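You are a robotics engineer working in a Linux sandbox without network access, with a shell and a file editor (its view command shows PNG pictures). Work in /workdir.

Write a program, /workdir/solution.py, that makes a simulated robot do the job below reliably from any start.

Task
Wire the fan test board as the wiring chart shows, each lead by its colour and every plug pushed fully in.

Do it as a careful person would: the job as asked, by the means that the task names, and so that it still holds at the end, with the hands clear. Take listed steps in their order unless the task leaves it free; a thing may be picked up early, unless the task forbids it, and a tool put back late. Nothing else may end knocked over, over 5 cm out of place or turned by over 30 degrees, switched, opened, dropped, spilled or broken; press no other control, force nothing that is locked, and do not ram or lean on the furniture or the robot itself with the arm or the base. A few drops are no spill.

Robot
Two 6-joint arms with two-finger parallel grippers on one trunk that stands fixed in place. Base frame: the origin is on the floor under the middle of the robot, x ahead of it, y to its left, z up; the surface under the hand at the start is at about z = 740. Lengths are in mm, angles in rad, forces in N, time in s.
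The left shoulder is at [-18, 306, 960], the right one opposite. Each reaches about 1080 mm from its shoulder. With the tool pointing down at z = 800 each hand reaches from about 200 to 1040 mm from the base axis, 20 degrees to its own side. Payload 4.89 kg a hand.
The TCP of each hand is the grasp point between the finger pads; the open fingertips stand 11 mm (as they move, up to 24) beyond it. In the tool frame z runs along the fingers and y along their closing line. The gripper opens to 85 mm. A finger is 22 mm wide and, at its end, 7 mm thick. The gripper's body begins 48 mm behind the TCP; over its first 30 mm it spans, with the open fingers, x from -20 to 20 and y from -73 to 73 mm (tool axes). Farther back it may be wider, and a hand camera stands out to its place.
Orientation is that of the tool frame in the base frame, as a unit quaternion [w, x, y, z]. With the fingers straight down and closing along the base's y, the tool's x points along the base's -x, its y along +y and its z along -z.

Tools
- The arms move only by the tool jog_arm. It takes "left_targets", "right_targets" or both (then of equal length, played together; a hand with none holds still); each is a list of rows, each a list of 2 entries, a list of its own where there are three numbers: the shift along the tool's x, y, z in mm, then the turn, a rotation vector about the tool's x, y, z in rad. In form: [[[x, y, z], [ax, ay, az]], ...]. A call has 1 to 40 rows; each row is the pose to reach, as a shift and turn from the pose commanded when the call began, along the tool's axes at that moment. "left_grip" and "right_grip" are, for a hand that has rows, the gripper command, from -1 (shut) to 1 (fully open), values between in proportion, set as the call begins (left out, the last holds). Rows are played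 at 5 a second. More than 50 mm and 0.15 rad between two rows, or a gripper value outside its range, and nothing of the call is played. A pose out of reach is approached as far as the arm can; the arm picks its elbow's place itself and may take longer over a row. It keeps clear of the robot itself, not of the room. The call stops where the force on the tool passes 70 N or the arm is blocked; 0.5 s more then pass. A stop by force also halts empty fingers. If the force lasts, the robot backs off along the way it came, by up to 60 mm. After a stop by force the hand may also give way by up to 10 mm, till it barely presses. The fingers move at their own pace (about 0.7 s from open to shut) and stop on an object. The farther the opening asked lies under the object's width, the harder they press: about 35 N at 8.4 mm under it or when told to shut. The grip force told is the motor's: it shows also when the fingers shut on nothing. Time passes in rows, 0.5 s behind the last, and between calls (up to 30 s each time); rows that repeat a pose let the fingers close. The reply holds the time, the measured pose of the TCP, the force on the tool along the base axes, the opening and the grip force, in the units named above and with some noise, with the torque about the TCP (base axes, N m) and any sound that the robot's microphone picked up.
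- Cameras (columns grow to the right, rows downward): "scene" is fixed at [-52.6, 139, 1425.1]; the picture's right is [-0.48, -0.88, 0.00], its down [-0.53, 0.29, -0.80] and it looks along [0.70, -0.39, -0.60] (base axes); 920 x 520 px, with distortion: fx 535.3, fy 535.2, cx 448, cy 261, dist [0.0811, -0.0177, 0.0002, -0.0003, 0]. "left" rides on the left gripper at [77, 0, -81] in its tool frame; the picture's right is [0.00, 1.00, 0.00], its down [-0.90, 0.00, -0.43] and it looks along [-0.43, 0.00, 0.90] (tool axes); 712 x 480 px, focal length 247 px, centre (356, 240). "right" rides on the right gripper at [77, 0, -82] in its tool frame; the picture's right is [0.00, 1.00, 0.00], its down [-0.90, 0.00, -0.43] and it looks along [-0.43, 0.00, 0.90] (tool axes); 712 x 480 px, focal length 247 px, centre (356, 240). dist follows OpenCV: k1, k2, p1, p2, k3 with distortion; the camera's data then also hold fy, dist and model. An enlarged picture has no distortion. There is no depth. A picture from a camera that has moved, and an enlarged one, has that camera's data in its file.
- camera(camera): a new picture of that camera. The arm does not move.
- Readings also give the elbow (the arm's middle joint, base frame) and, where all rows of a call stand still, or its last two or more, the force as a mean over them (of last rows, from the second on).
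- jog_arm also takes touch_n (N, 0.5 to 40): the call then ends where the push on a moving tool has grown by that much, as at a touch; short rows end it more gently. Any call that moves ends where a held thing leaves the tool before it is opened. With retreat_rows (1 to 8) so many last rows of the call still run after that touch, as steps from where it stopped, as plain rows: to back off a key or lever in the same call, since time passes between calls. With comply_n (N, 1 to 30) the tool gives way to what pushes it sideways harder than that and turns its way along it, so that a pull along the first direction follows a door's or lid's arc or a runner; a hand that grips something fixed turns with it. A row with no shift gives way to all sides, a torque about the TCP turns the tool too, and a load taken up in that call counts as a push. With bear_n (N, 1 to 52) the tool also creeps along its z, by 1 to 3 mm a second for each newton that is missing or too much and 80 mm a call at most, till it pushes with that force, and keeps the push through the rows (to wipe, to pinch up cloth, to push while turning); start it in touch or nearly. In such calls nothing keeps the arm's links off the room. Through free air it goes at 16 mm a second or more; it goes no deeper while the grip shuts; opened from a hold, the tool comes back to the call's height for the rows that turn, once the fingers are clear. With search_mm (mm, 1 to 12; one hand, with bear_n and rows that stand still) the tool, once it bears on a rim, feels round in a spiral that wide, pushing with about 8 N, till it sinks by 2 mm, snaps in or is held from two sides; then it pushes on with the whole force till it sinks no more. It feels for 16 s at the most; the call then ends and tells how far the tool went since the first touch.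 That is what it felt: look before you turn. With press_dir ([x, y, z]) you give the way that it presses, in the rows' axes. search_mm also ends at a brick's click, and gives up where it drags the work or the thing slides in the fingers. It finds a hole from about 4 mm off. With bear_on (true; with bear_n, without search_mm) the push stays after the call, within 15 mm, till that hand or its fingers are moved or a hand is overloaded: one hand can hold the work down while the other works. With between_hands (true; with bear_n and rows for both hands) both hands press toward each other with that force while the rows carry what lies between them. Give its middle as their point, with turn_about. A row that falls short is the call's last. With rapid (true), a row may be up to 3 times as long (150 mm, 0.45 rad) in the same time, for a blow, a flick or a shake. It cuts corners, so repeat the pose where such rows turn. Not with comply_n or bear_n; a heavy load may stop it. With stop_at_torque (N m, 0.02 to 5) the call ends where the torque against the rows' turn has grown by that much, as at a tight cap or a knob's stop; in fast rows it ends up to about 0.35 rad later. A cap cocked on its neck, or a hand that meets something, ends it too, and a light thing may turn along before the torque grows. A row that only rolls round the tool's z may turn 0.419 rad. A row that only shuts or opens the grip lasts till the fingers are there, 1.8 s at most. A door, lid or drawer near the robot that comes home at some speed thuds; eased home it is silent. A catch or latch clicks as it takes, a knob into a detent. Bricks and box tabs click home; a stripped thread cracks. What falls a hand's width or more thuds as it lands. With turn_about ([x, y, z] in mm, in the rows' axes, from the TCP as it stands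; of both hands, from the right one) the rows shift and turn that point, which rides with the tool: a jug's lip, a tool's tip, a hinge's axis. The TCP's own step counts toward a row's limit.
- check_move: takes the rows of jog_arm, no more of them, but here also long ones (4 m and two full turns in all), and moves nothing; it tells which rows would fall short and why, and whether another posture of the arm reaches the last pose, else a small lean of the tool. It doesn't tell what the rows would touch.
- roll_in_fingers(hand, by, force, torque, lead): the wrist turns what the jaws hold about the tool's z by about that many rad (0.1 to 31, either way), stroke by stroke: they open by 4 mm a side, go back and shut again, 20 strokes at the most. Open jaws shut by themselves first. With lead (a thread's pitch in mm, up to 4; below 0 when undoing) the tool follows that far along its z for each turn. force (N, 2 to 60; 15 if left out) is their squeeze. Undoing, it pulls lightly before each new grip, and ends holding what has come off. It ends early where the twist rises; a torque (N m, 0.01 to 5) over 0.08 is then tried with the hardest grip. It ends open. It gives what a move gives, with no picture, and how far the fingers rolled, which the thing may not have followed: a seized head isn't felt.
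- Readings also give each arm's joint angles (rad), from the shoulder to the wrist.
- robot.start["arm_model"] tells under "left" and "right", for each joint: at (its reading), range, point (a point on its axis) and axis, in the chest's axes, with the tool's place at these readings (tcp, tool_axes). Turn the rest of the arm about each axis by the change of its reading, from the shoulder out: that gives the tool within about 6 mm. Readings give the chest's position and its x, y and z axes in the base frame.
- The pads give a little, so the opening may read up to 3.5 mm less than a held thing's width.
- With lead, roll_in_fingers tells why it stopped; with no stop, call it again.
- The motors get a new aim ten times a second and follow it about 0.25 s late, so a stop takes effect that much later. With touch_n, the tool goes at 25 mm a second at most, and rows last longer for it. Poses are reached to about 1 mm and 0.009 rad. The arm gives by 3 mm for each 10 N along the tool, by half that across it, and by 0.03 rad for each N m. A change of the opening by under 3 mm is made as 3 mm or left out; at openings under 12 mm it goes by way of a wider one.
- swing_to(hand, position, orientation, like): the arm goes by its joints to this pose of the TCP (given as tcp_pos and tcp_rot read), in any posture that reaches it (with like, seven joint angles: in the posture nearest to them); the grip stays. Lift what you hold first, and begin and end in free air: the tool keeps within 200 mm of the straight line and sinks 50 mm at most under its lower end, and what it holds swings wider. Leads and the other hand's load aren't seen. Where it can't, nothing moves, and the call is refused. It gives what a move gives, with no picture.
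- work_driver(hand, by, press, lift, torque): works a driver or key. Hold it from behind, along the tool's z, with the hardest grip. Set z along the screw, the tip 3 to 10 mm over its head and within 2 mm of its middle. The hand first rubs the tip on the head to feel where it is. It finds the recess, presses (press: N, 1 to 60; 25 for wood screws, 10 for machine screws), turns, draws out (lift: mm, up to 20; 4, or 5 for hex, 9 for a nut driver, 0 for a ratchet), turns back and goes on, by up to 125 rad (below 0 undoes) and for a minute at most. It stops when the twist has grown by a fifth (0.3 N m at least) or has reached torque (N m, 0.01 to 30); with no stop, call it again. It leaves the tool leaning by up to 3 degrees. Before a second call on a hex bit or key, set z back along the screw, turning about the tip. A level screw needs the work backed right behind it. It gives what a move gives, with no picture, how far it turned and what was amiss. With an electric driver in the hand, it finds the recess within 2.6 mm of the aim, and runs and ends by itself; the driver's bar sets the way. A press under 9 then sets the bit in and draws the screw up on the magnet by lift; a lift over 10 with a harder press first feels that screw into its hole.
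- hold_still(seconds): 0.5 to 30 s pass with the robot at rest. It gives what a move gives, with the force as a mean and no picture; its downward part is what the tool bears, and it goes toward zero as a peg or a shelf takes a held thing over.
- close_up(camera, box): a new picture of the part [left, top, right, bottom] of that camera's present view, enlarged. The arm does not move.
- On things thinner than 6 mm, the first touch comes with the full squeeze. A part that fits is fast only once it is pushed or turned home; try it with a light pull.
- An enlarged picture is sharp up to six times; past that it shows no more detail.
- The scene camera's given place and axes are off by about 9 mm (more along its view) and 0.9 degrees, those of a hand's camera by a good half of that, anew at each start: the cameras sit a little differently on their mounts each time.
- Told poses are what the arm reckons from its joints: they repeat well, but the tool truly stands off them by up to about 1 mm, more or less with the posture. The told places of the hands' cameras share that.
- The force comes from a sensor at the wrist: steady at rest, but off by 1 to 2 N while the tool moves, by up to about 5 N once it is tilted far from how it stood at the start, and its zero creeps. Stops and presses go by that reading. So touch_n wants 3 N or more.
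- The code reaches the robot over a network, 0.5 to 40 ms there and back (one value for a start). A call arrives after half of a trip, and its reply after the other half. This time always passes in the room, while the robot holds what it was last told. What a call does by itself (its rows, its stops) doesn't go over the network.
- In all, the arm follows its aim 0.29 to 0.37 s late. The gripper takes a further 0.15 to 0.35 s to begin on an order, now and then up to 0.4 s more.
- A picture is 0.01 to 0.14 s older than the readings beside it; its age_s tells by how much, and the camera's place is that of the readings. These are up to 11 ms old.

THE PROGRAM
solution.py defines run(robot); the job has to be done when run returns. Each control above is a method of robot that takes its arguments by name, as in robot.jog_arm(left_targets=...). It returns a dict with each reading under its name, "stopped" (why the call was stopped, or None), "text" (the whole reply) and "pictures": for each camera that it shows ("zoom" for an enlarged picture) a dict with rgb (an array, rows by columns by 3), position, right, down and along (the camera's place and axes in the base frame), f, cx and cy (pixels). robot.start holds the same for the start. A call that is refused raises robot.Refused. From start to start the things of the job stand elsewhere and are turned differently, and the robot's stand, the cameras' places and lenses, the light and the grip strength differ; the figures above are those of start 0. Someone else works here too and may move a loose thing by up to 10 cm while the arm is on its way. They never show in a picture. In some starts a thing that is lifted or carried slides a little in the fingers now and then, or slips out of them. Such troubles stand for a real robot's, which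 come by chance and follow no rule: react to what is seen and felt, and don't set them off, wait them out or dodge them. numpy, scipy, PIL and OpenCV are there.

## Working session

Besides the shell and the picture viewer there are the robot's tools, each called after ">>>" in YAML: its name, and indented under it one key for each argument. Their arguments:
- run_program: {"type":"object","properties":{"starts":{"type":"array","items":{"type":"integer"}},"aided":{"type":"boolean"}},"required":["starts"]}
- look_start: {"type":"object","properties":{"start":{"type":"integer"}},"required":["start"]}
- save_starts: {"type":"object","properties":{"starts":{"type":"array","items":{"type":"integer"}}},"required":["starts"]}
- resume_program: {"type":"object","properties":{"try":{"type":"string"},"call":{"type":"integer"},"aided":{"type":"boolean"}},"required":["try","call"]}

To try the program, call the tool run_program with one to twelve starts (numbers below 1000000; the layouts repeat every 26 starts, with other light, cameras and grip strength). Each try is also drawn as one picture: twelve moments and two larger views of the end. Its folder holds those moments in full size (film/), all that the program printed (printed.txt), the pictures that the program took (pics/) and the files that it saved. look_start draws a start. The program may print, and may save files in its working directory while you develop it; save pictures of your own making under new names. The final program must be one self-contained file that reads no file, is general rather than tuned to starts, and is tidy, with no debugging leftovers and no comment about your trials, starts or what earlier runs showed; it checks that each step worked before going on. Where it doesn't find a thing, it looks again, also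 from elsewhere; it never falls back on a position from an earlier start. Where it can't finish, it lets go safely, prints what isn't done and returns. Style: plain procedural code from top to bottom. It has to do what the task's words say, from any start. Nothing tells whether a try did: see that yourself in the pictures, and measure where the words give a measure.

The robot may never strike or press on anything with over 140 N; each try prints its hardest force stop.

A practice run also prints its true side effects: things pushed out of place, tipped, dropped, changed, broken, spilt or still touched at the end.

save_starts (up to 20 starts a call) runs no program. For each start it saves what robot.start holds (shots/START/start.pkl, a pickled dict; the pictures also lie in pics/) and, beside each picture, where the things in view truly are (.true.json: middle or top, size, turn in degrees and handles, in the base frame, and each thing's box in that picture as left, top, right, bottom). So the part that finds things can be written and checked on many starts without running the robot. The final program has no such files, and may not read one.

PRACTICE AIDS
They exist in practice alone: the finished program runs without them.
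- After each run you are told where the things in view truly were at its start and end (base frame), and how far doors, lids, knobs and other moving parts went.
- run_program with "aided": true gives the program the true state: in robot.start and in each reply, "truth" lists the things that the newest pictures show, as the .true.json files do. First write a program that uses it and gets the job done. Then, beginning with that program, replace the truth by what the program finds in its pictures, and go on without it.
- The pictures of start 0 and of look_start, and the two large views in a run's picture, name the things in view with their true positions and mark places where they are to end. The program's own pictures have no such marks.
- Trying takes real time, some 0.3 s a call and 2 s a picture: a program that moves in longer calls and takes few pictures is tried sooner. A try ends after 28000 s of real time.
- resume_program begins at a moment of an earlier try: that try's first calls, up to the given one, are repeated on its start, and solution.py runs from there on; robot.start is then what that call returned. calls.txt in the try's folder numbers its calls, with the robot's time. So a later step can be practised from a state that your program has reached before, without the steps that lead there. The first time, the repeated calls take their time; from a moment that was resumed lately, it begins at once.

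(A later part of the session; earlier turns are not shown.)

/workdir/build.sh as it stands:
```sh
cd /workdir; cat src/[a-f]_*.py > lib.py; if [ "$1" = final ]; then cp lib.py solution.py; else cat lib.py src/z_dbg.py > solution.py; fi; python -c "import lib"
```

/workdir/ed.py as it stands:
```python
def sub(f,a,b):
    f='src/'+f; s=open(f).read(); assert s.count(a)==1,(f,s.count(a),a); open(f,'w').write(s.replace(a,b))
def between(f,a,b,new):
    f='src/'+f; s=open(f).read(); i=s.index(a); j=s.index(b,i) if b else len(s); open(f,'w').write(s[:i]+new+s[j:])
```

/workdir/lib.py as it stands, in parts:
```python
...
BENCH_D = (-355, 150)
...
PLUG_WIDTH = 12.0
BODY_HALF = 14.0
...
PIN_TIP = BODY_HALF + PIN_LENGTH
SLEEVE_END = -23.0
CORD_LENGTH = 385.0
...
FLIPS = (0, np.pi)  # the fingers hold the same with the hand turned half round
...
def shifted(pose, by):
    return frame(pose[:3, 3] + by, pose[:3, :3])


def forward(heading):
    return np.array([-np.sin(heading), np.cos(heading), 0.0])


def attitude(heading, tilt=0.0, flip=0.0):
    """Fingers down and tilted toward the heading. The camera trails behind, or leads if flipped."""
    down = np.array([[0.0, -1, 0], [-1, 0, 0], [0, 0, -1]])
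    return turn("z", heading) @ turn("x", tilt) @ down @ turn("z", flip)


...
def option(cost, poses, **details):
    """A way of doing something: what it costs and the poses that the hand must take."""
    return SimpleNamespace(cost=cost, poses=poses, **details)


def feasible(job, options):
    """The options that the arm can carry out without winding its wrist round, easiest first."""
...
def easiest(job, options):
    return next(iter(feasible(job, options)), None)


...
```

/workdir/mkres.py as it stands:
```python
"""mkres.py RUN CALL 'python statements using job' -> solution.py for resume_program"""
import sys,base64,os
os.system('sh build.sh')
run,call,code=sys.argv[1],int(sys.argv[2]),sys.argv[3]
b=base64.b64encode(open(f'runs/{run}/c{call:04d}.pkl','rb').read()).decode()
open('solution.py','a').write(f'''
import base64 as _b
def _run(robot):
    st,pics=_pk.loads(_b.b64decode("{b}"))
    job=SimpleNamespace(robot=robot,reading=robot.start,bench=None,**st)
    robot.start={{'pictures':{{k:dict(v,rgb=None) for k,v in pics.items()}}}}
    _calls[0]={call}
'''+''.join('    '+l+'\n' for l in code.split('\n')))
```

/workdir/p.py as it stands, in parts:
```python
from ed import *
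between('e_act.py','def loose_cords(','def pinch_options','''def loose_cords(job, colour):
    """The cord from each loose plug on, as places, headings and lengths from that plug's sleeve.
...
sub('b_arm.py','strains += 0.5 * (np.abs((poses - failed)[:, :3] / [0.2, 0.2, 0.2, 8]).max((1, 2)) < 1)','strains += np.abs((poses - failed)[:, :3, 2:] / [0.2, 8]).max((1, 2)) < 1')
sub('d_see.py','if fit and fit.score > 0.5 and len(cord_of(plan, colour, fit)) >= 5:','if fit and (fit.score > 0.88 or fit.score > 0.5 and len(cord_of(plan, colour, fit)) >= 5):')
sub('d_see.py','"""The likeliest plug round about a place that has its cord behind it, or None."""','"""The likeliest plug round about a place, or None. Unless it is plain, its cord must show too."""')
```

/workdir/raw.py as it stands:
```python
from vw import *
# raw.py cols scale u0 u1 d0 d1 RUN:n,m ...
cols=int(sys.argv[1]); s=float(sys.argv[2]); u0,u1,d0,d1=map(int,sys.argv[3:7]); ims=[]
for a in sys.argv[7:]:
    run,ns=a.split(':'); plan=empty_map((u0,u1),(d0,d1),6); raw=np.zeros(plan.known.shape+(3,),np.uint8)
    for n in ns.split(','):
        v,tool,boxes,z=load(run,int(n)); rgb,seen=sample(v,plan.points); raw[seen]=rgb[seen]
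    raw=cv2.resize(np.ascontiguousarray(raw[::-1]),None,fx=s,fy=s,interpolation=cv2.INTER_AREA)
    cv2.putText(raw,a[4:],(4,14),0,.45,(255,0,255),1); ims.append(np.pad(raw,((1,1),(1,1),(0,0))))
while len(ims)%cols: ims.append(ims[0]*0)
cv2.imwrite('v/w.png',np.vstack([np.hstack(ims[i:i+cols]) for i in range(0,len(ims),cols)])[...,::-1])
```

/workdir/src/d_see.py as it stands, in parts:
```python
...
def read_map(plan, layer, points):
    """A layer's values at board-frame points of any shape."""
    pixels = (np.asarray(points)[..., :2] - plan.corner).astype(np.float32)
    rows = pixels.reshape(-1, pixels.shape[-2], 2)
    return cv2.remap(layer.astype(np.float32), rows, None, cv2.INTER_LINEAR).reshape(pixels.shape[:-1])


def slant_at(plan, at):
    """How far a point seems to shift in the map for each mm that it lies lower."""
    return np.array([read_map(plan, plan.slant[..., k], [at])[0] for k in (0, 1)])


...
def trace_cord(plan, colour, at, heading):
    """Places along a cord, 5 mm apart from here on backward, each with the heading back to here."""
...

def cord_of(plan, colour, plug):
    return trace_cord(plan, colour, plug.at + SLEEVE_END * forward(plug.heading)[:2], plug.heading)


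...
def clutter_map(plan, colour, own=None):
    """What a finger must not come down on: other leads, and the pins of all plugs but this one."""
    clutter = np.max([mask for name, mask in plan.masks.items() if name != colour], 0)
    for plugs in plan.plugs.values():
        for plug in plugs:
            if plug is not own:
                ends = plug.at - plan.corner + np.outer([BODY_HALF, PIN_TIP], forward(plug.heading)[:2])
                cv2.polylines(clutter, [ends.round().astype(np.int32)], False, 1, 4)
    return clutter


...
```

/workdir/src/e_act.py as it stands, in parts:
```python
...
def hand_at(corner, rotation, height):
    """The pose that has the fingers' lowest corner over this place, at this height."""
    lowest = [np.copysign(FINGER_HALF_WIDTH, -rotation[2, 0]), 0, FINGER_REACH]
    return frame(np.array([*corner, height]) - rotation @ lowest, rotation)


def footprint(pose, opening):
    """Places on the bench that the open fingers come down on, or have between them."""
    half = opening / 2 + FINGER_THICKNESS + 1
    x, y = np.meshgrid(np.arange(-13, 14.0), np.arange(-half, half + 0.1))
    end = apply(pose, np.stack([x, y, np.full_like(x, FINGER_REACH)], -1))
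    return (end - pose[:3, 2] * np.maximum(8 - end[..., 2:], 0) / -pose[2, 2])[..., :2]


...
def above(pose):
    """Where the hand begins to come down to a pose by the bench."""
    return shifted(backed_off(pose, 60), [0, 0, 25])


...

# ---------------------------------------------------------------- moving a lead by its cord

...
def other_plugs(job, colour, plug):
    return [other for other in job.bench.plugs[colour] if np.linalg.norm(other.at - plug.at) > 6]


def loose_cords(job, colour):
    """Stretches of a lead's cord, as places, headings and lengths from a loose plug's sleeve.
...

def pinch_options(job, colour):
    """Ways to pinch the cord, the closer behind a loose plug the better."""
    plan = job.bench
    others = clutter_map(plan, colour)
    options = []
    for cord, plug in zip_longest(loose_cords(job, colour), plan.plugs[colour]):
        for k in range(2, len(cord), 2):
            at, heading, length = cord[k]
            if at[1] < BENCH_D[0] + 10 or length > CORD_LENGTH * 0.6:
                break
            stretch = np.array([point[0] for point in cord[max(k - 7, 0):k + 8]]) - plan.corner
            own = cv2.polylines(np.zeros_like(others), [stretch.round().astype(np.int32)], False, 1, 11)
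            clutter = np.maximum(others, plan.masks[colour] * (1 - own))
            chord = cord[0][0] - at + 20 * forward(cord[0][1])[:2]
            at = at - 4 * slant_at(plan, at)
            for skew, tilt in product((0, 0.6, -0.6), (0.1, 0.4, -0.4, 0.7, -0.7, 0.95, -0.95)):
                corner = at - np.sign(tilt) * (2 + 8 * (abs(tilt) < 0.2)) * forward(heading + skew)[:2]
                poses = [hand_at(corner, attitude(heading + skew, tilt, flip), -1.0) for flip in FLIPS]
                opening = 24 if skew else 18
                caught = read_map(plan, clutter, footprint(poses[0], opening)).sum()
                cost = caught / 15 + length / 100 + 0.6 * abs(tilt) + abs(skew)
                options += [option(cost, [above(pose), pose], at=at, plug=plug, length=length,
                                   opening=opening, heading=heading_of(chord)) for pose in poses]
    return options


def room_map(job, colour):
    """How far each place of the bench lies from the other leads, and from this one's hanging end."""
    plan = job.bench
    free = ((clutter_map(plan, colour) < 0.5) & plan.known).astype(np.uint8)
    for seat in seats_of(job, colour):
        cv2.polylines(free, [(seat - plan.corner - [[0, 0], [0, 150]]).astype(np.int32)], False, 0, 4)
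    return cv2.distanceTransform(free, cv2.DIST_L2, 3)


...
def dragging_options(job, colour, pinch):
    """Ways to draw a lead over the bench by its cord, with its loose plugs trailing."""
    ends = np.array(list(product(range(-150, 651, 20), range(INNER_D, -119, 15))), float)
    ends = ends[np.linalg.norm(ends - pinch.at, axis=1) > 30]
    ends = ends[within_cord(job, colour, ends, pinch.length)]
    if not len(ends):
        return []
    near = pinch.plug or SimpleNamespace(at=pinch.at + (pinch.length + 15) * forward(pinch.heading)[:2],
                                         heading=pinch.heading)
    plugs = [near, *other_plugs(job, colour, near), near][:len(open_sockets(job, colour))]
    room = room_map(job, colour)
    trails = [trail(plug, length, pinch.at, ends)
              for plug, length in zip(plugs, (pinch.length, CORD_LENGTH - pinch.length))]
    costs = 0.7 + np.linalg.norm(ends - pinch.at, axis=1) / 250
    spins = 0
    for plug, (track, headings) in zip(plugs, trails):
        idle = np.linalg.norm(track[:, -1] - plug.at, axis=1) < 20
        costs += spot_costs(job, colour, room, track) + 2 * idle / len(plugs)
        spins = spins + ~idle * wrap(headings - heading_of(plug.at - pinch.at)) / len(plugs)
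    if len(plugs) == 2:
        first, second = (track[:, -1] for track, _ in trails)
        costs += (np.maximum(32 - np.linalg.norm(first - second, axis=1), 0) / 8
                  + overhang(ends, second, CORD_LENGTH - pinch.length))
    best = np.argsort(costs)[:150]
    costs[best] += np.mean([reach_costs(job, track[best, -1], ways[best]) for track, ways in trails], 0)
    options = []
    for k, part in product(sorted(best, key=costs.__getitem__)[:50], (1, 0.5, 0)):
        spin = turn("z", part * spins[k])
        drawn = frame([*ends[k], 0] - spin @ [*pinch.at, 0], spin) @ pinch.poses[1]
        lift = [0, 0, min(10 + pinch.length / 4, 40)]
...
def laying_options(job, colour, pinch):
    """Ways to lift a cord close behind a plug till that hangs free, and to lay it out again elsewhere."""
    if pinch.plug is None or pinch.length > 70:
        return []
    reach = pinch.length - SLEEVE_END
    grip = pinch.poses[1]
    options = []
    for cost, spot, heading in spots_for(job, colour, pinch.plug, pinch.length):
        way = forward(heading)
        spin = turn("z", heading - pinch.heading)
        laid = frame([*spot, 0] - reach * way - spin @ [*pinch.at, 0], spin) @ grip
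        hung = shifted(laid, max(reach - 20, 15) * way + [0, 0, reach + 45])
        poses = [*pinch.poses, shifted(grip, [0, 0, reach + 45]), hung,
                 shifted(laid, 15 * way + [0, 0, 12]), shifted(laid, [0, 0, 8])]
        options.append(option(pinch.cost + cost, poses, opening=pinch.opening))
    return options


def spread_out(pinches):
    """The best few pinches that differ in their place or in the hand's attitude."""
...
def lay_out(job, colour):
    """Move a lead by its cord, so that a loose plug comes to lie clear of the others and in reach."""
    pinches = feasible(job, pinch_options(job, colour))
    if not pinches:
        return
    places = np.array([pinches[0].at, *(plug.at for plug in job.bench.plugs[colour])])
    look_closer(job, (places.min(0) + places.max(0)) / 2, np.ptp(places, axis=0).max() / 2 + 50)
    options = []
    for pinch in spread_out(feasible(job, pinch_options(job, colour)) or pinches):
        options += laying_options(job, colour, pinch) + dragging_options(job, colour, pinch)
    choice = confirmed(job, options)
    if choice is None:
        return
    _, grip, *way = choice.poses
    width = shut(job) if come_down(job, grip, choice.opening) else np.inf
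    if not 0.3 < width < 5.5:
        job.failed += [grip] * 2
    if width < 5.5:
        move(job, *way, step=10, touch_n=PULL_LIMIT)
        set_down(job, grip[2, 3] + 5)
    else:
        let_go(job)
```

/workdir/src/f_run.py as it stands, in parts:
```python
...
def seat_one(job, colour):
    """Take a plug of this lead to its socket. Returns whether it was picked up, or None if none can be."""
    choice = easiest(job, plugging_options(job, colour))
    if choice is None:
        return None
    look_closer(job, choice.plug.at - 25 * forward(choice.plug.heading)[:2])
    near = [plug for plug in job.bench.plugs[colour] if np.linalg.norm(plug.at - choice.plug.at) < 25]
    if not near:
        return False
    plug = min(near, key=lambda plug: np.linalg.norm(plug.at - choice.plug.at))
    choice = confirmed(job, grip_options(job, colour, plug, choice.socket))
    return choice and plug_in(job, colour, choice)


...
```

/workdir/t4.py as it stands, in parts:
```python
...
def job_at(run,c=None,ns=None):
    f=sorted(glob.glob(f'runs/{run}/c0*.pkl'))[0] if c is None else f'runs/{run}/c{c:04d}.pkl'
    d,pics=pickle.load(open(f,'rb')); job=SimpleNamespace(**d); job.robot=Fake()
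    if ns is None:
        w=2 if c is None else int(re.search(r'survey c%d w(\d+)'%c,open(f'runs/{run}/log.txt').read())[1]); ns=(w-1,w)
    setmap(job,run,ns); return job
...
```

View /workdir/v/w.png

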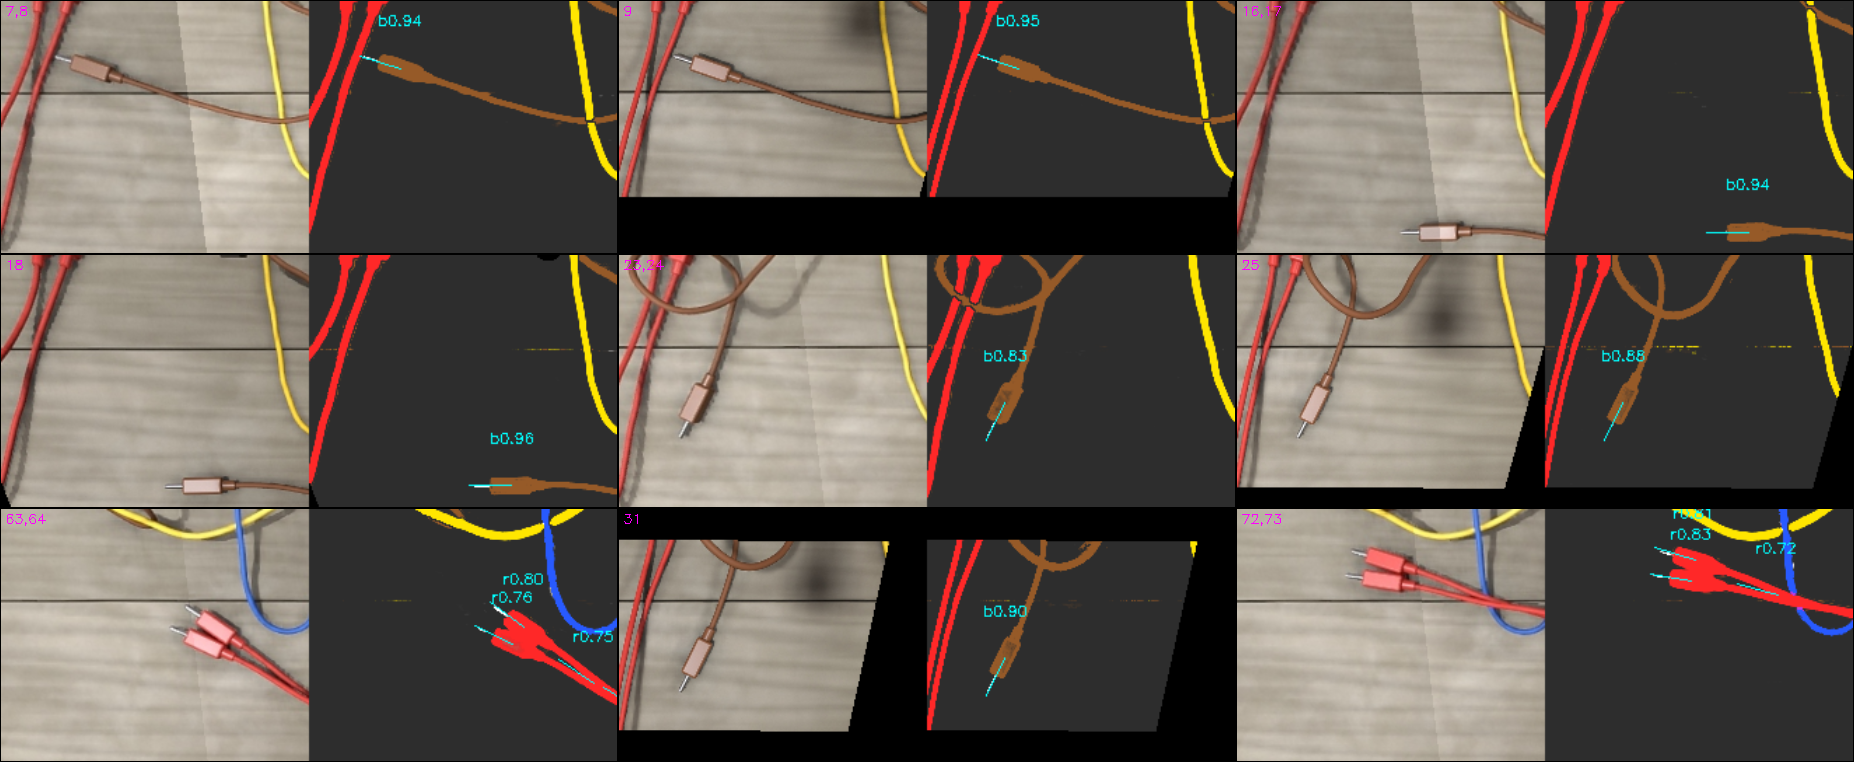

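```bash
cd /workdir && cat > /tmp/p6.py <<'E'
from ed import *
sub('d_see.py','def slant_at(plan, at):','''def stroke(plan, layer, points, value, width):
    """Draw a line through these places into one of a map's layers."""
    return cv2.polylines(layer, [np.round(points - plan.corner).astype(np.int32)], False, value, width)


def slant_at(plan, at):''')
sub('d_see.py','''def cord_of(plan, colour, plug):
    return trace_cord(plan, colour, plug.at + SLEEVE_END * forward(plug.heading)[:2], plug.heading)
''','''def along_plug(plug, distance):
    return plug.at + distance * forward(plug.heading)[:2]


def cord_of(plan, colour, plug):
    return trace_cord(plan, colour, along_plug(plug, SLEEVE_END), plug.heading)
''')
sub('d_see.py','''                ends = plug.at - plan.corner + np.outer([BODY_HALF, PIN_TIP], forward(plug.heading)[:2])
                cv2.polylines(clutter, [ends.round().astype(np.int32)], False, 1, 4)
''','''                stroke(plan, clutter, [along_plug(plug, BODY_HALF), along_plug(plug, PIN_TIP)], 1, 4)
''')
sub('e_act.py','''        cv2.polylines(free, [(seat - plan.corner - [[0, 0], [0, 150]]).astype(np.int32)], False, 0, 4)
''','''        stroke(plan, free, [seat, seat - [0, 150]], 0, 4)
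''')
sub('f_run.py','choice.plug.at - 25 * forward(choice.plug.heading)[:2]','along_plug(choice.plug, -25)')
between('e_act.py','def pinch_options','            chord = cord[0][0]','''def pin_pinches(job, colour, plug):
    """Ways to pinch a plug by its pin, where a finger fits even beside a plug that lies close."""
    plan = job.bench
    clutter = np.maximum(clutter_map(plan, colour, plug), plan.masks[colour])
    stroke(plan, clutter, [plug.at, along_plug(plug, PIN_TIP)], 0, 9)
    options = []
    for tilt, flip in product((0.05, 0.3), FLIPS):
        ahead = BODY_HALF + 3 + PLUG_WIDTH * tilt
        at = along_plug(plug, ahead)
        pose = hand_at(at, attitude(plug.heading, tilt, flip), 0.5)
        caught = read_map(plan, clutter, footprint(pose, 12)).sum()
        options.append(option(1.5 + caught / 15 + tilt, [above(pose), pose], at=at, plug=plug,
                              length=SLEEVE_END - ahead, opening=12, heading=plug.heading))
    return options


def pinch_options(job, colour):
    """Ways to pinch a pin, or one strand of the cord: the closer behind a loose plug the better."""
    plan = job.bench
    options = []
    for cord, plug in zip_longest(loose_cords(job, colour), plan.plugs[colour]):
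        others = clutter_map(plan, colour)
        if plug:
            options += pin_pinches(job, colour, plug)
            for twin in other_plugs(job, colour, plug):
                stroke(plan, others, [twin.at] + [at for at, _ in cord_of(plan, colour, twin)[:28]], 1, 2)
        for k in range(2, len(cord), 2):
            at, heading, length = cord[k]
            if at[1] < BENCH_D[0] + 10 or length > CORD_LENGTH * 0.6:
                break
            stretch = [point[0] for point in cord[max(k - 7, 0):k + 8]]
            clutter = np.maximum(others, stroke(plan, plan.masks[colour].copy(), stretch, 0, 11))
''')
sub('e_act.py','''    if not len(ends):
        return []''','''    if pinch.length < 0 or not len(ends):
        return []''')
sub('e_act.py','''    """Ways to lift a cord close behind a plug till that hangs free, and to lay it out again elsewhere."""''','''    """Ways to lift a plug that is held by its pin, or by the cord close behind it, and to lay it elsewhere."""''')
sub('e_act.py','''    grip = pinch.poses[1]
    options = []
    for cost, spot''','''    lift = np.array([0, 0, max(reach, 30) + 45])
    grip = pinch.poses[1]
    options = []
    for cost, spot''')
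sub('e_act.py','''        hung = shifted(laid, max(reach - 20, 15) * way + [0, 0, reach + 45])
        poses = [*pinch.poses, shifted(grip, [0, 0, reach + 45]), hung,
''','''        poses = [*pinch.poses, shifted(grip, lift), shifted(laid, max(reach - 20, 15) * way + lift),
''')
sub('e_act.py','"""Move a lead by its cord, so that','"""Move a lead by its cord or a pin, so that')
sub('e_act.py','# ---------------------------------------------------------------- moving a lead by its cord','# ---------------------------------------------------------------- laying a lead out anew')
E
PYTHONPATH=. python /tmp/p6.py && sh build.sh && python unused.py && cat > t13.py <<'E'
from t4 import *
import os
for a in sys.argv[1:]:
    run,c,col=a.split(':'); c=int(c); log=open(f'runs/{run}/log.txt').read(); w=int(re.search(r'survey c%d w(\d+)'%c,log)[1])
    job=job_at(run,c,(w-1,w,w+1)); job.failed=[]
    ps=feasible(job,pinch_options(job,col)); o=[]
    for q in spread_out(ps):
        for x in laying_options(job,col,q)+dragging_options(job,col,q): x.l=q.length; x.pc=q.cost; o.append(x)
    r=easiest(job,o); pin=min([p.cost for p in ps if p.length<0],default=99); cord=min([p.cost for p in ps if p.length>0],default=99)
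    print(a,'pin %.1f cord %.1f'%(pin,cord),r and '-> l%d %s pinch %.1f total %.1f to %s'%(r.l,{5:'drag',6:'lift'}[len(r.poses)],r.pc,r.cost,np.round(r.poses[-1][:2,3])),flush=True)
E
python t13.py 024_start45:{322,338,357,374,390,407,424,441}:red 024_start47:209:green 024_start57:314:purple 022_start35:218:red 022_start42:{240,256}:green 022_start44:291:green 022_start39:306:white 024_start59:{341,463}:white
```

```text
unused run
024_start45:322:red pin 6.2 cord 2.0 -> l155 drag pinch 2.0 total 6.2 to [  69. -311.]
024_start45:338:red pin 1.6 cord 1.6 -> l155 drag pinch 1.6 total 7.6 to [ 491. -230.]
024_start45:357:red pin 99.0 cord 1.6 -> l155 drag pinch 1.6 total 6.6 to [ 171. -171.]
024_start45:374:red pin 1.7 cord 1.6 -> l-40 lift pinch 1.7 total 3.8 to [ 367. -210.]
024_start45:390:red pin 1.5 cord 1.6 -> l-40 lift pinch 1.5 total 6.8 to [355. -87.]
024_start45:407:red pin 1.5 cord 1.8 -> l-40 lift pinch 1.5 total 7.1 to [324. -88.]
024_start45:424:red pin 1.8 cord 2.1 -> l-40 lift pinch 1.8 total 7.3 to [  53. -175.]
024_start45:441:red pin 1.5 cord 1.7 -> l-40 lift pinch 1.5 total 7.0 to [  73. -175.]
024_start47:209:green pin 5.6 cord 0.6 -> l65 lift pinch 0.7 total 2.5 to [ 594. -178.]
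024_start57:314:purple pin 4.1 cord 0.4 -> l35 lift pinch 0.4 total 1.3 to [ 548. -160.]
022_start35:218:red pin 5.2 cord 0.5 -> l65 lift pinch 0.9 total 4.3 to [ 296. -227.]
022_start42:240:green pin 1.5 cord 0.6 -> l55 drag pinch 0.6 total 4.2 to [ 571. -260.]
022_start42:256:green pin 1.5 cord 0.8 -> l65 drag pinch 0.9 total 5.5 to [ 609. -170.]
022_start44:291:green pin 5.4 cord 0.6 -> l55 lift pinch 0.6 total 4.7 to [ 610. -229.]
022_start39:306:white pin 1.5 cord 2.3 -> l-40 lift pinch 1.5 total 2.2 to [  93. -233.]
024_start59:341:white pin 99.0 cord 99.0 None
024_start59:463:white pin 99.0 cord 99.0 None
```

```bash
cd /workdir && cat > /tmp/p7.py <<'E'
from ed import *
between('e_act.py','def pinch_options','            chord = cord[0][0]','''def pinch_options(job, colour):
    """Ways to pinch a pin, or one strand of the cord: the closer behind a loose plug the better."""
    plan = job.bench
    others = clutter_map(plan, colour)
    cords = loose_cords(job, colour)
    twins = cords[1::-1] if len(plan.plugs[colour]) == 2 else []
    options = [pinch for plug in plan.plugs[colour] for pinch in pin_pinches(job, colour, plug)]
    for cord, twin, plug in zip_longest(cords, twins, plan.plugs[colour]):
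        for k in range(2, len(cord), 2):
            at, heading, length = cord[k]
            if at[1] < BENCH_D[0] + 10 or length > CORD_LENGTH * 0.6:
                break
            stretch = [point[0] for point in cord[max(k - 7, 0):k + 8]]
            clutter = np.maximum(others, stroke(plan, plan.masks[colour].copy(), stretch, 0, 11))
            if twin:
                stroke(plan, clutter, [point[0] for point in twin[:66 - k]], 1, 2)
''')
E
PYTHONPATH=. python /tmp/p7.py && sh build.sh && python t13.py 024_start45:{322,338,357}:red 024_start47:209:green 022_start35:218:red 022_start42:{240,256}:green; python lg.py 024_start59 480 980 | cut -c1-200; python raw.py 3 1.15 -140 400 -270 30 024_start59:$(grep -o "survey c[0-9]* w[0-9]*" runs/024_start59/log.txt | awk '{w=substr($3,2); if(w>=38) print w-1","w}' | sed -n '1p') 024_start59:43,44 024_start59:46,47 024_start59:64,65 024_start59:97,98 024_start59:101,102
```

```text
024_start45:322:red pin 6.2 cord 2.1 -> l225 drag pinch 2.7 total 7.3 to [  11. -311.]
024_start45:338:red pin 1.6 cord 1.8 -> l175 drag pinch 1.8 total 7.7 to [ 511. -230.]
024_start45:357:red pin 99.0 cord 1.8 -> l175 drag pinch 1.8 total 6.7 to [ 191. -170.]
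024_start47:209:green pin 5.6 cord 0.6 -> l65 lift pinch 0.7 total 2.5 to [ 594. -178.]
022_start35:218:red pin 5.2 cord 0.5 -> l65 lift pinch 0.9 total 4.3 to [ 296. -227.]
022_start42:240:green pin 1.5 cord 0.6 -> l55 drag pinch 0.6 total 4.2 to [ 571. -260.]
022_start42:256:green pin 1.5 cord 0.8 -> l65 drag pinch 0.9 total 5.5 to [ 609. -170.]
 507.2 push True h 12 7.8/3 9.6/12 14.5/12 delta [0.2, 14.5, 0.2] F [1.0, -12.0, -2.0]
 513.0 SEAT white n2 c247 w38
 525.9 SEAT white n2 c254 w41
 537.6 LAY white [(-89 -142 h54 s0.97), (35 -36 h29 s0.81)] c261 w44 | lay lift [-44.0, -176.0] to [41.0, -129.0] cost 2.65 | landed [(-1 -91 h47 s0.98)]
 618.8 ROW w 52 [None, None]
 618.8 SEAT white n1 c278 w47 | (-2 -91 h47 s0.95) MOTOR LOW cost 0.00 | ok h 13 7.3/4 9.2/12 13.3/12
 671.0 SEAT white n1 c315 w55
 684.0 SEAT white n1 c328 w60
 697.1 LAY white [(45 -74 h66 s0.80)] c341 w65 | lay drag [254.0, -157.0] to [351.0, -124.0] cost 13.27
 710.1 mv STOP touch_n: 3.5 at [254.2, -155.9, 30.4] to [254.0, -157.2, 23.8] F [1.0, -1.2, 2.5] op 17.8 TOUCH | landed []
 726.4 SEAT white n1 c360 w70
 739.6 SEAT white n1 c374 w75
 753.0 LAY white [(45 -74 h67 s0.80)] c387 w80 | lay drag [249.0, -160.0] to [349.0, -126.0] cost 14.81
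 769.1 mv STOP touch_n: 3.5 at [247.3, -159.9, 29.5] to [248.7, -159.6, 25.2] F [-1.5, -0.0, 0.7] op 17.8 TOUCH
 772.0 mv ok opening: 0 at [247.1, -159.9, 29.8] to F [-1.5, 0.3, 0.0] op 0.0
 796.8 ROW w 86 [None, 1.2, 0.8, 0.2, -0.1, -0.7, -0.1, 0.2, 1.8, 1.7, -1.6, -1.0, -0.8, -1.2] | landed []
 805.7 SEAT white n1 c419 w88
 805.7 LAY white [(52 -80 h65 s0.75)] c419 w88 | lay drag [232.0, -181.0] to [331.0, -125.0] cost 10.06
 816.3 mv STOP touch_n: 3.5 at [232.6, -181.6, 27.7] to [232.5, -181.4, 23.8] F [0.4, -1.7, 2.0] op 23.1 TOUCH
 819.0 mv ok opening: 0 at [233.0, -181.8, 28.2] to F [0.6, -1.3, 0.5] op 0.0 | landed []
 841.4 SEAT white n1 c441 w93
 841.4 LAY white [(52 -81 h66 s0.77)] c441 w93 | lay drag [221.0, -180.0] to [309.0, -125.0] cost 12.41 | landed []
 879.4 SEAT white n1 c463 w98
 879.4 LAY white [(104 -127 h83 s0.68)] c463 w98 | lay drag [304.0, -132.0] to [369.0, -139.0] cost 9.31 | landed [(149 -133 h72 s0.69)]
 907.7 SEAT white n1 c485 w103 | (149 -135 h69 s0.67) SWITCH 1 roll 0.15 op 18 slide 0 wd 18 cost 3.49
 950.7 mv STOP bear_n: 12 at [4.4, -35.2, 77.4] to F [1.2, -1.6, -0.8] op 11.9 the right: [-1.0, -4.3, 3.9] | SANK | ok h 15 -4.2/17 rise5.1 L-2.3 -5.3/5 -2.5/8 -2.2/17 -0.8/22 0.4/27 4.7/26
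 969.4 ROW w 107 [1.1, 1.4, 0.5, 0.2, 0.0, -1.4, -0.3, -0.2, 1.4, 1.0, -1.3, -0.8, -0.7, -1.0]
 973.2 END cpu 166
```

View /workdir/v/w.png

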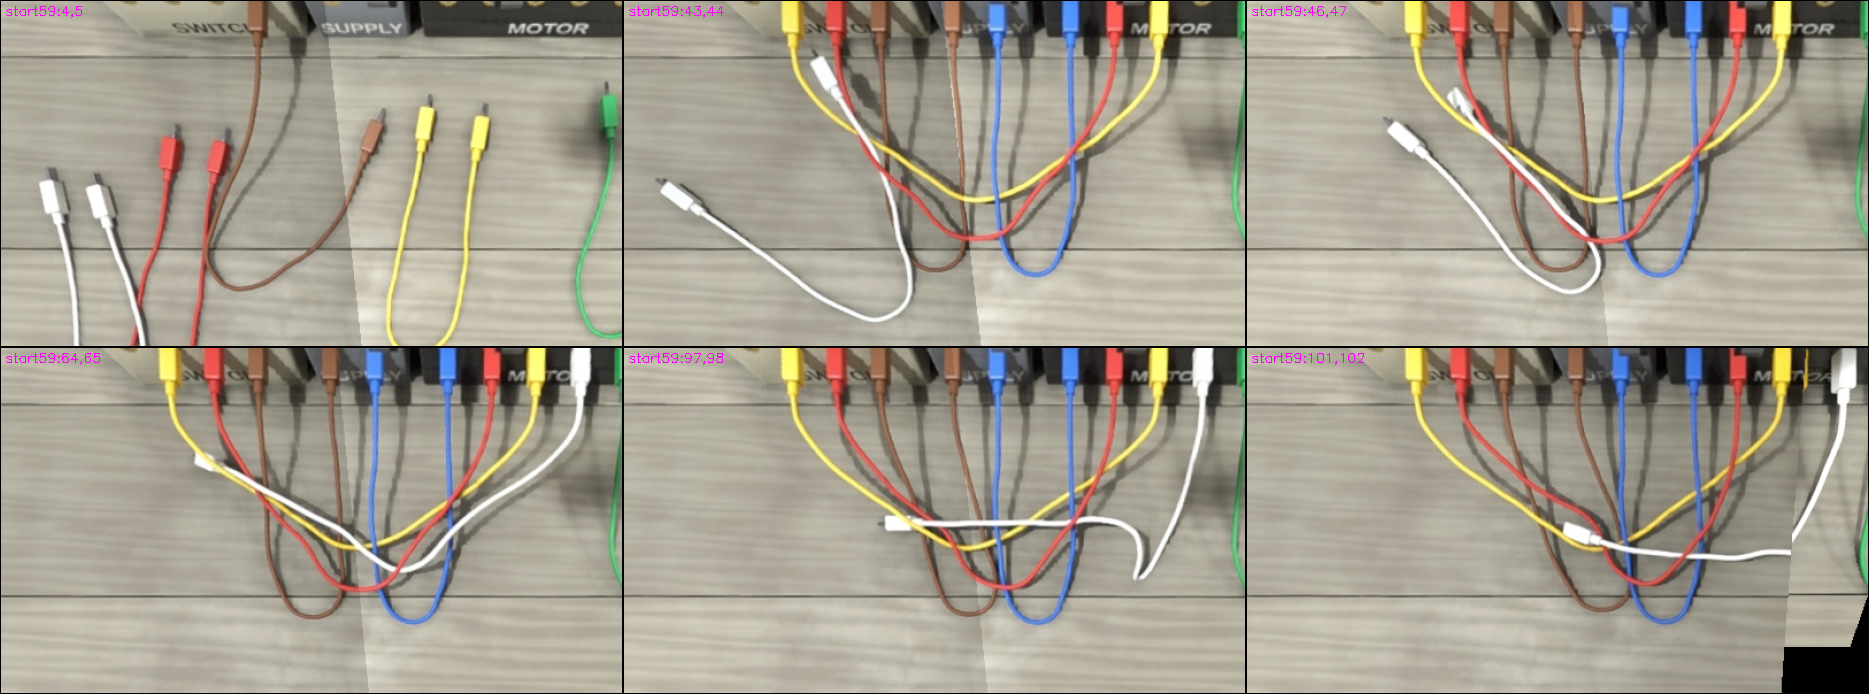

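```bash
cd /workdir && python - <<'E'
from ed import *
sub('e_act.py','np.maximum(32 - np.linalg.norm(first - second, axis=1), 0) / 8','np.maximum(32 - np.linalg.norm(first - second, axis=1), 0) / 3')
E
sh build.sh && python t13.py 024_start45:{322,338,357,374}:red 022_start42:{240,256}:green 024_start51:248:white 022_start42:317:white && python mkres.py 024_start45 338 "wire_leads(job); check_row(job, SOCKETS); park(job); print(len(job.seated))"; (COLS="brown red white" nohup python ev.py b1 2 > v/ev_b1.txt 2>&1 &)
```

```text
024_start45:322:red pin 6.2 cord 2.1 -> l225 drag pinch 2.7 total 10.2 to [  11. -311.]
024_start45:338:red pin 1.6 cord 1.8 -> l-40 lift pinch 1.6 total 9.0 to [  17. -115.]
024_start45:357:red pin 99.0 cord 1.8 -> l175 drag pinch 1.8 total 11.4 to [ 191. -170.]
024_start45:374:red pin 1.7 cord 1.8 -> l-40 lift pinch 1.7 total 3.8 to [ 367. -210.]
022_start42:240:green pin 1.5 cord 0.6 -> l55 drag pinch 0.6 total 4.2 to [ 571. -260.]
022_start42:256:green pin 1.5 cord 0.8 -> l65 drag pinch 0.9 total 5.5 to [ 609. -170.]
024_start51:248:white pin 99.0 cord 2.6 -> l105 drag pinch 2.6 total 5.8 to [ 130. -214.]
022_start42:317:white pin 99.0 cord 3.1 -> l205 drag pinch 3.1 total 9.0 to [ 117. -315.]
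```

>>> resume_program:
  try: "024_start45"
  call: 338

```text
start 45: the program ran to its end; ended at 996 s after 142 calls; force stops 0; side effects: none; picture: runs/026_start45/film.png
truly, at the start (base frame, mm): brown test lead middle [800.0, -97.0, 743.0]; brown test plug middle [830.0, -214.0, 746.0], turned -177.0 degrees; brown test plug middle [782.0, -217.0, 746.0], turned -177.0 degrees; blue test lead middle [445.0, -78.0, 743.0]; blue test plug middle [492.0, -189.0, 746.0], turned -168.0 degrees; blue test plug middle [445.0, -199.0, 746.0], turned -168.0 degrees; white test lead middle [998.0, -177.0, 743.0]; white test plug middle [1071.0, -274.0, 746.0], turned -154.0 degrees; white test plug middle [1027.0, -294.0, 746.0], turned -157.0 degrees; yellow test lead middle [700.0, -158.0, 743.0]; yellow test plug middle [747.0, -269.0, 746.0], turned -169.0 degrees; yellow test plug middle [700.0, -279.0, 746.0], turned -169.0 degrees; red test lead middle [911.0, -108.0, 756.0]; red test plug middle [896.0, -222.0, 746.0], turned 47.0 degrees; red test plug middle [871.0, -220.0, 746.0], turned 7.0 degrees; green test lead middle [608.0, -119.0, 743.0]
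truly, at the end (base frame, mm): brown test lead middle [829.0, -248.0, 784.0]; brown test plug middle [832.0, -313.0, 792.0], turned 180.0 degrees; brown test plug middle [776.0, -314.0, 792.0], turned -180.0 degrees; blue test lead middle [711.0, -199.0, 767.0]; blue test plug middle [742.0, -314.0, 792.0], turned 180.0 degrees; blue test plug middle [686.0, -314.0, 792.0], turned 180.0 degrees; white test lead middle [760.0, -251.0, 787.0]; white test plug middle [933.0, -314.0, 792.0], turned -178.0 degrees; white test plug middle [584.0, -313.0, 792.0], turned 179.0 degrees; yellow test lead middle [759.0, -228.0, 766.0]; yellow test plug middle [900.0, -313.0, 792.0], turned -179.0 degrees; yellow test plug middle [618.0, -314.0, 792.0], turned 180.0 degrees; red test lead middle [766.0, -208.0, 781.0]; red test plug middle [866.0, -314.0, 792.0], turned -180.0 degrees; red test plug middle [652.0, -312.0, 792.0], turned -170.0 degrees; green test lead middle [487.0, -200.0, 767.0]
14
```

```bash
cd /workdir && sh build.sh && cp -r src old/src_026; python lg.py 026_start45 | cut -c1-220; grep "opening': 0" runs/026_start45/log.txt | head -3 | cut -c1-120; cat v/ev_b1.txt
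```

```text
 700.7 SEAT red n2 c338 w2
 700.7 LAY red [(155 -217 h64 s0.83), (163 -205 h55 s0.83)] c338 w2 | lay lift [131.0, -206.0] to [17.0, -115.0] cost 8.23 | landed [(35 -131 h53 s0.96), (57 -106 h38 s0.69)]
 749.6 SEAT red n2 c355 w5 | (57 -106 h37 s0.82) MOTOR HIGH op 18 slide 38 wd 53 cost 1.78 | ok h 1 14.3/9
 795.1 SEAT red n1 c376 w8 | (59 -163 h75 s0.96) SWITCH 3 roll 0.15 cost 0.25 | ok h 2 8.1/6 9.7/12 10.9/19 15.3/17
 834.2 SEAT white n2 c396 w11 | (-95 -33 h24 s0.97) MOTOR LOW lean 0.25 cost 1.22
 858.1 ASIDE | lay aside [291.0, -176.0] to [291.0, -176.0] cost 2.69
 883.4 MOVED MOTOR LOW | landed [(-15 -102 h50 s0.98), (298 -172 h-62 s0.96)]
 888.4 SEAT white n2 c415 w14 | (298 -172 h-63 s0.95) MOTOR LOW cost 0.68 | ok h 3 7.1/10 8.9/18 13.5/17
 927.9 SEAT white n1 c435 w17 | (79 -122 h70 s0.82) SWITCH 1 roll 0.15 op 18 cost 2.45
 941.4 mv STOP touch_n: 3.5 at [87.7, -125.5, 36.7] to [84.9, -124.4, 27.1] F [-1.0, -0.9, -0.1] op 17.6 TOUCH
 944.6 FAILED SWITCH 1
 950.5 SEAT white n1 c448 w20 | (76 -126 h71 s0.83) SWITCH 1 roll 0.15 op 18 lean 0.25 cost 3.11 | ok h 4 7.0/4 8.7/9 11.5/11 14.0/13
 992.3 ROW w 24 [0.6, 1.0, 0.2, -0.3, -0.0, -1.4, -0.7, 0.9, -0.4, 0.0, 0.1, -1.0, -0.7, -1.1]
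 996.1 END cpu 44
 723.5    mv ok {'opening': 0} at [130.4, -206.6, 25.0] to  F [-0.1, -0.7, 0.4] op 3.2 
 769.3    mv ok {'opening': 0} at [61.8, -112.2, 27.3] to  F [-0.5, -2.3, -0.5] op 12.0 
 811.4    mv ok {'opening': 0} at [69.5, -165.9, 27.9] to  F [-0.9, -1.1, -0.1] op 12.0 
732 surveys
brown 157 mean 0.907 p10 0.80 miss 23 ['6_9:189', '6_9:213', '6_9:237', '6_9:261', '6_9:285', '6_9:309', '6_9:315'] extra 0 []
red 568 mean 0.897 p10 0.80 miss 49 ['6_11:8', '6_11:14', '6_11:20', '6_11:26', '6_11:32', '6_11:39', '6_11:45'] extra 12 ['7_16:49', '7_16:55', '7_16:61', '7_16:73']
white 1224 mean 0.955 p10 0.92 miss 38 ['6_2:83', '6_2:93', '6_4:172', '8_18:17', '8_18:23', '8_18:29', '9_24:49'] extra 11 ['6_9:315', '7_9:47', '7_9:59', '8_18:54']
```

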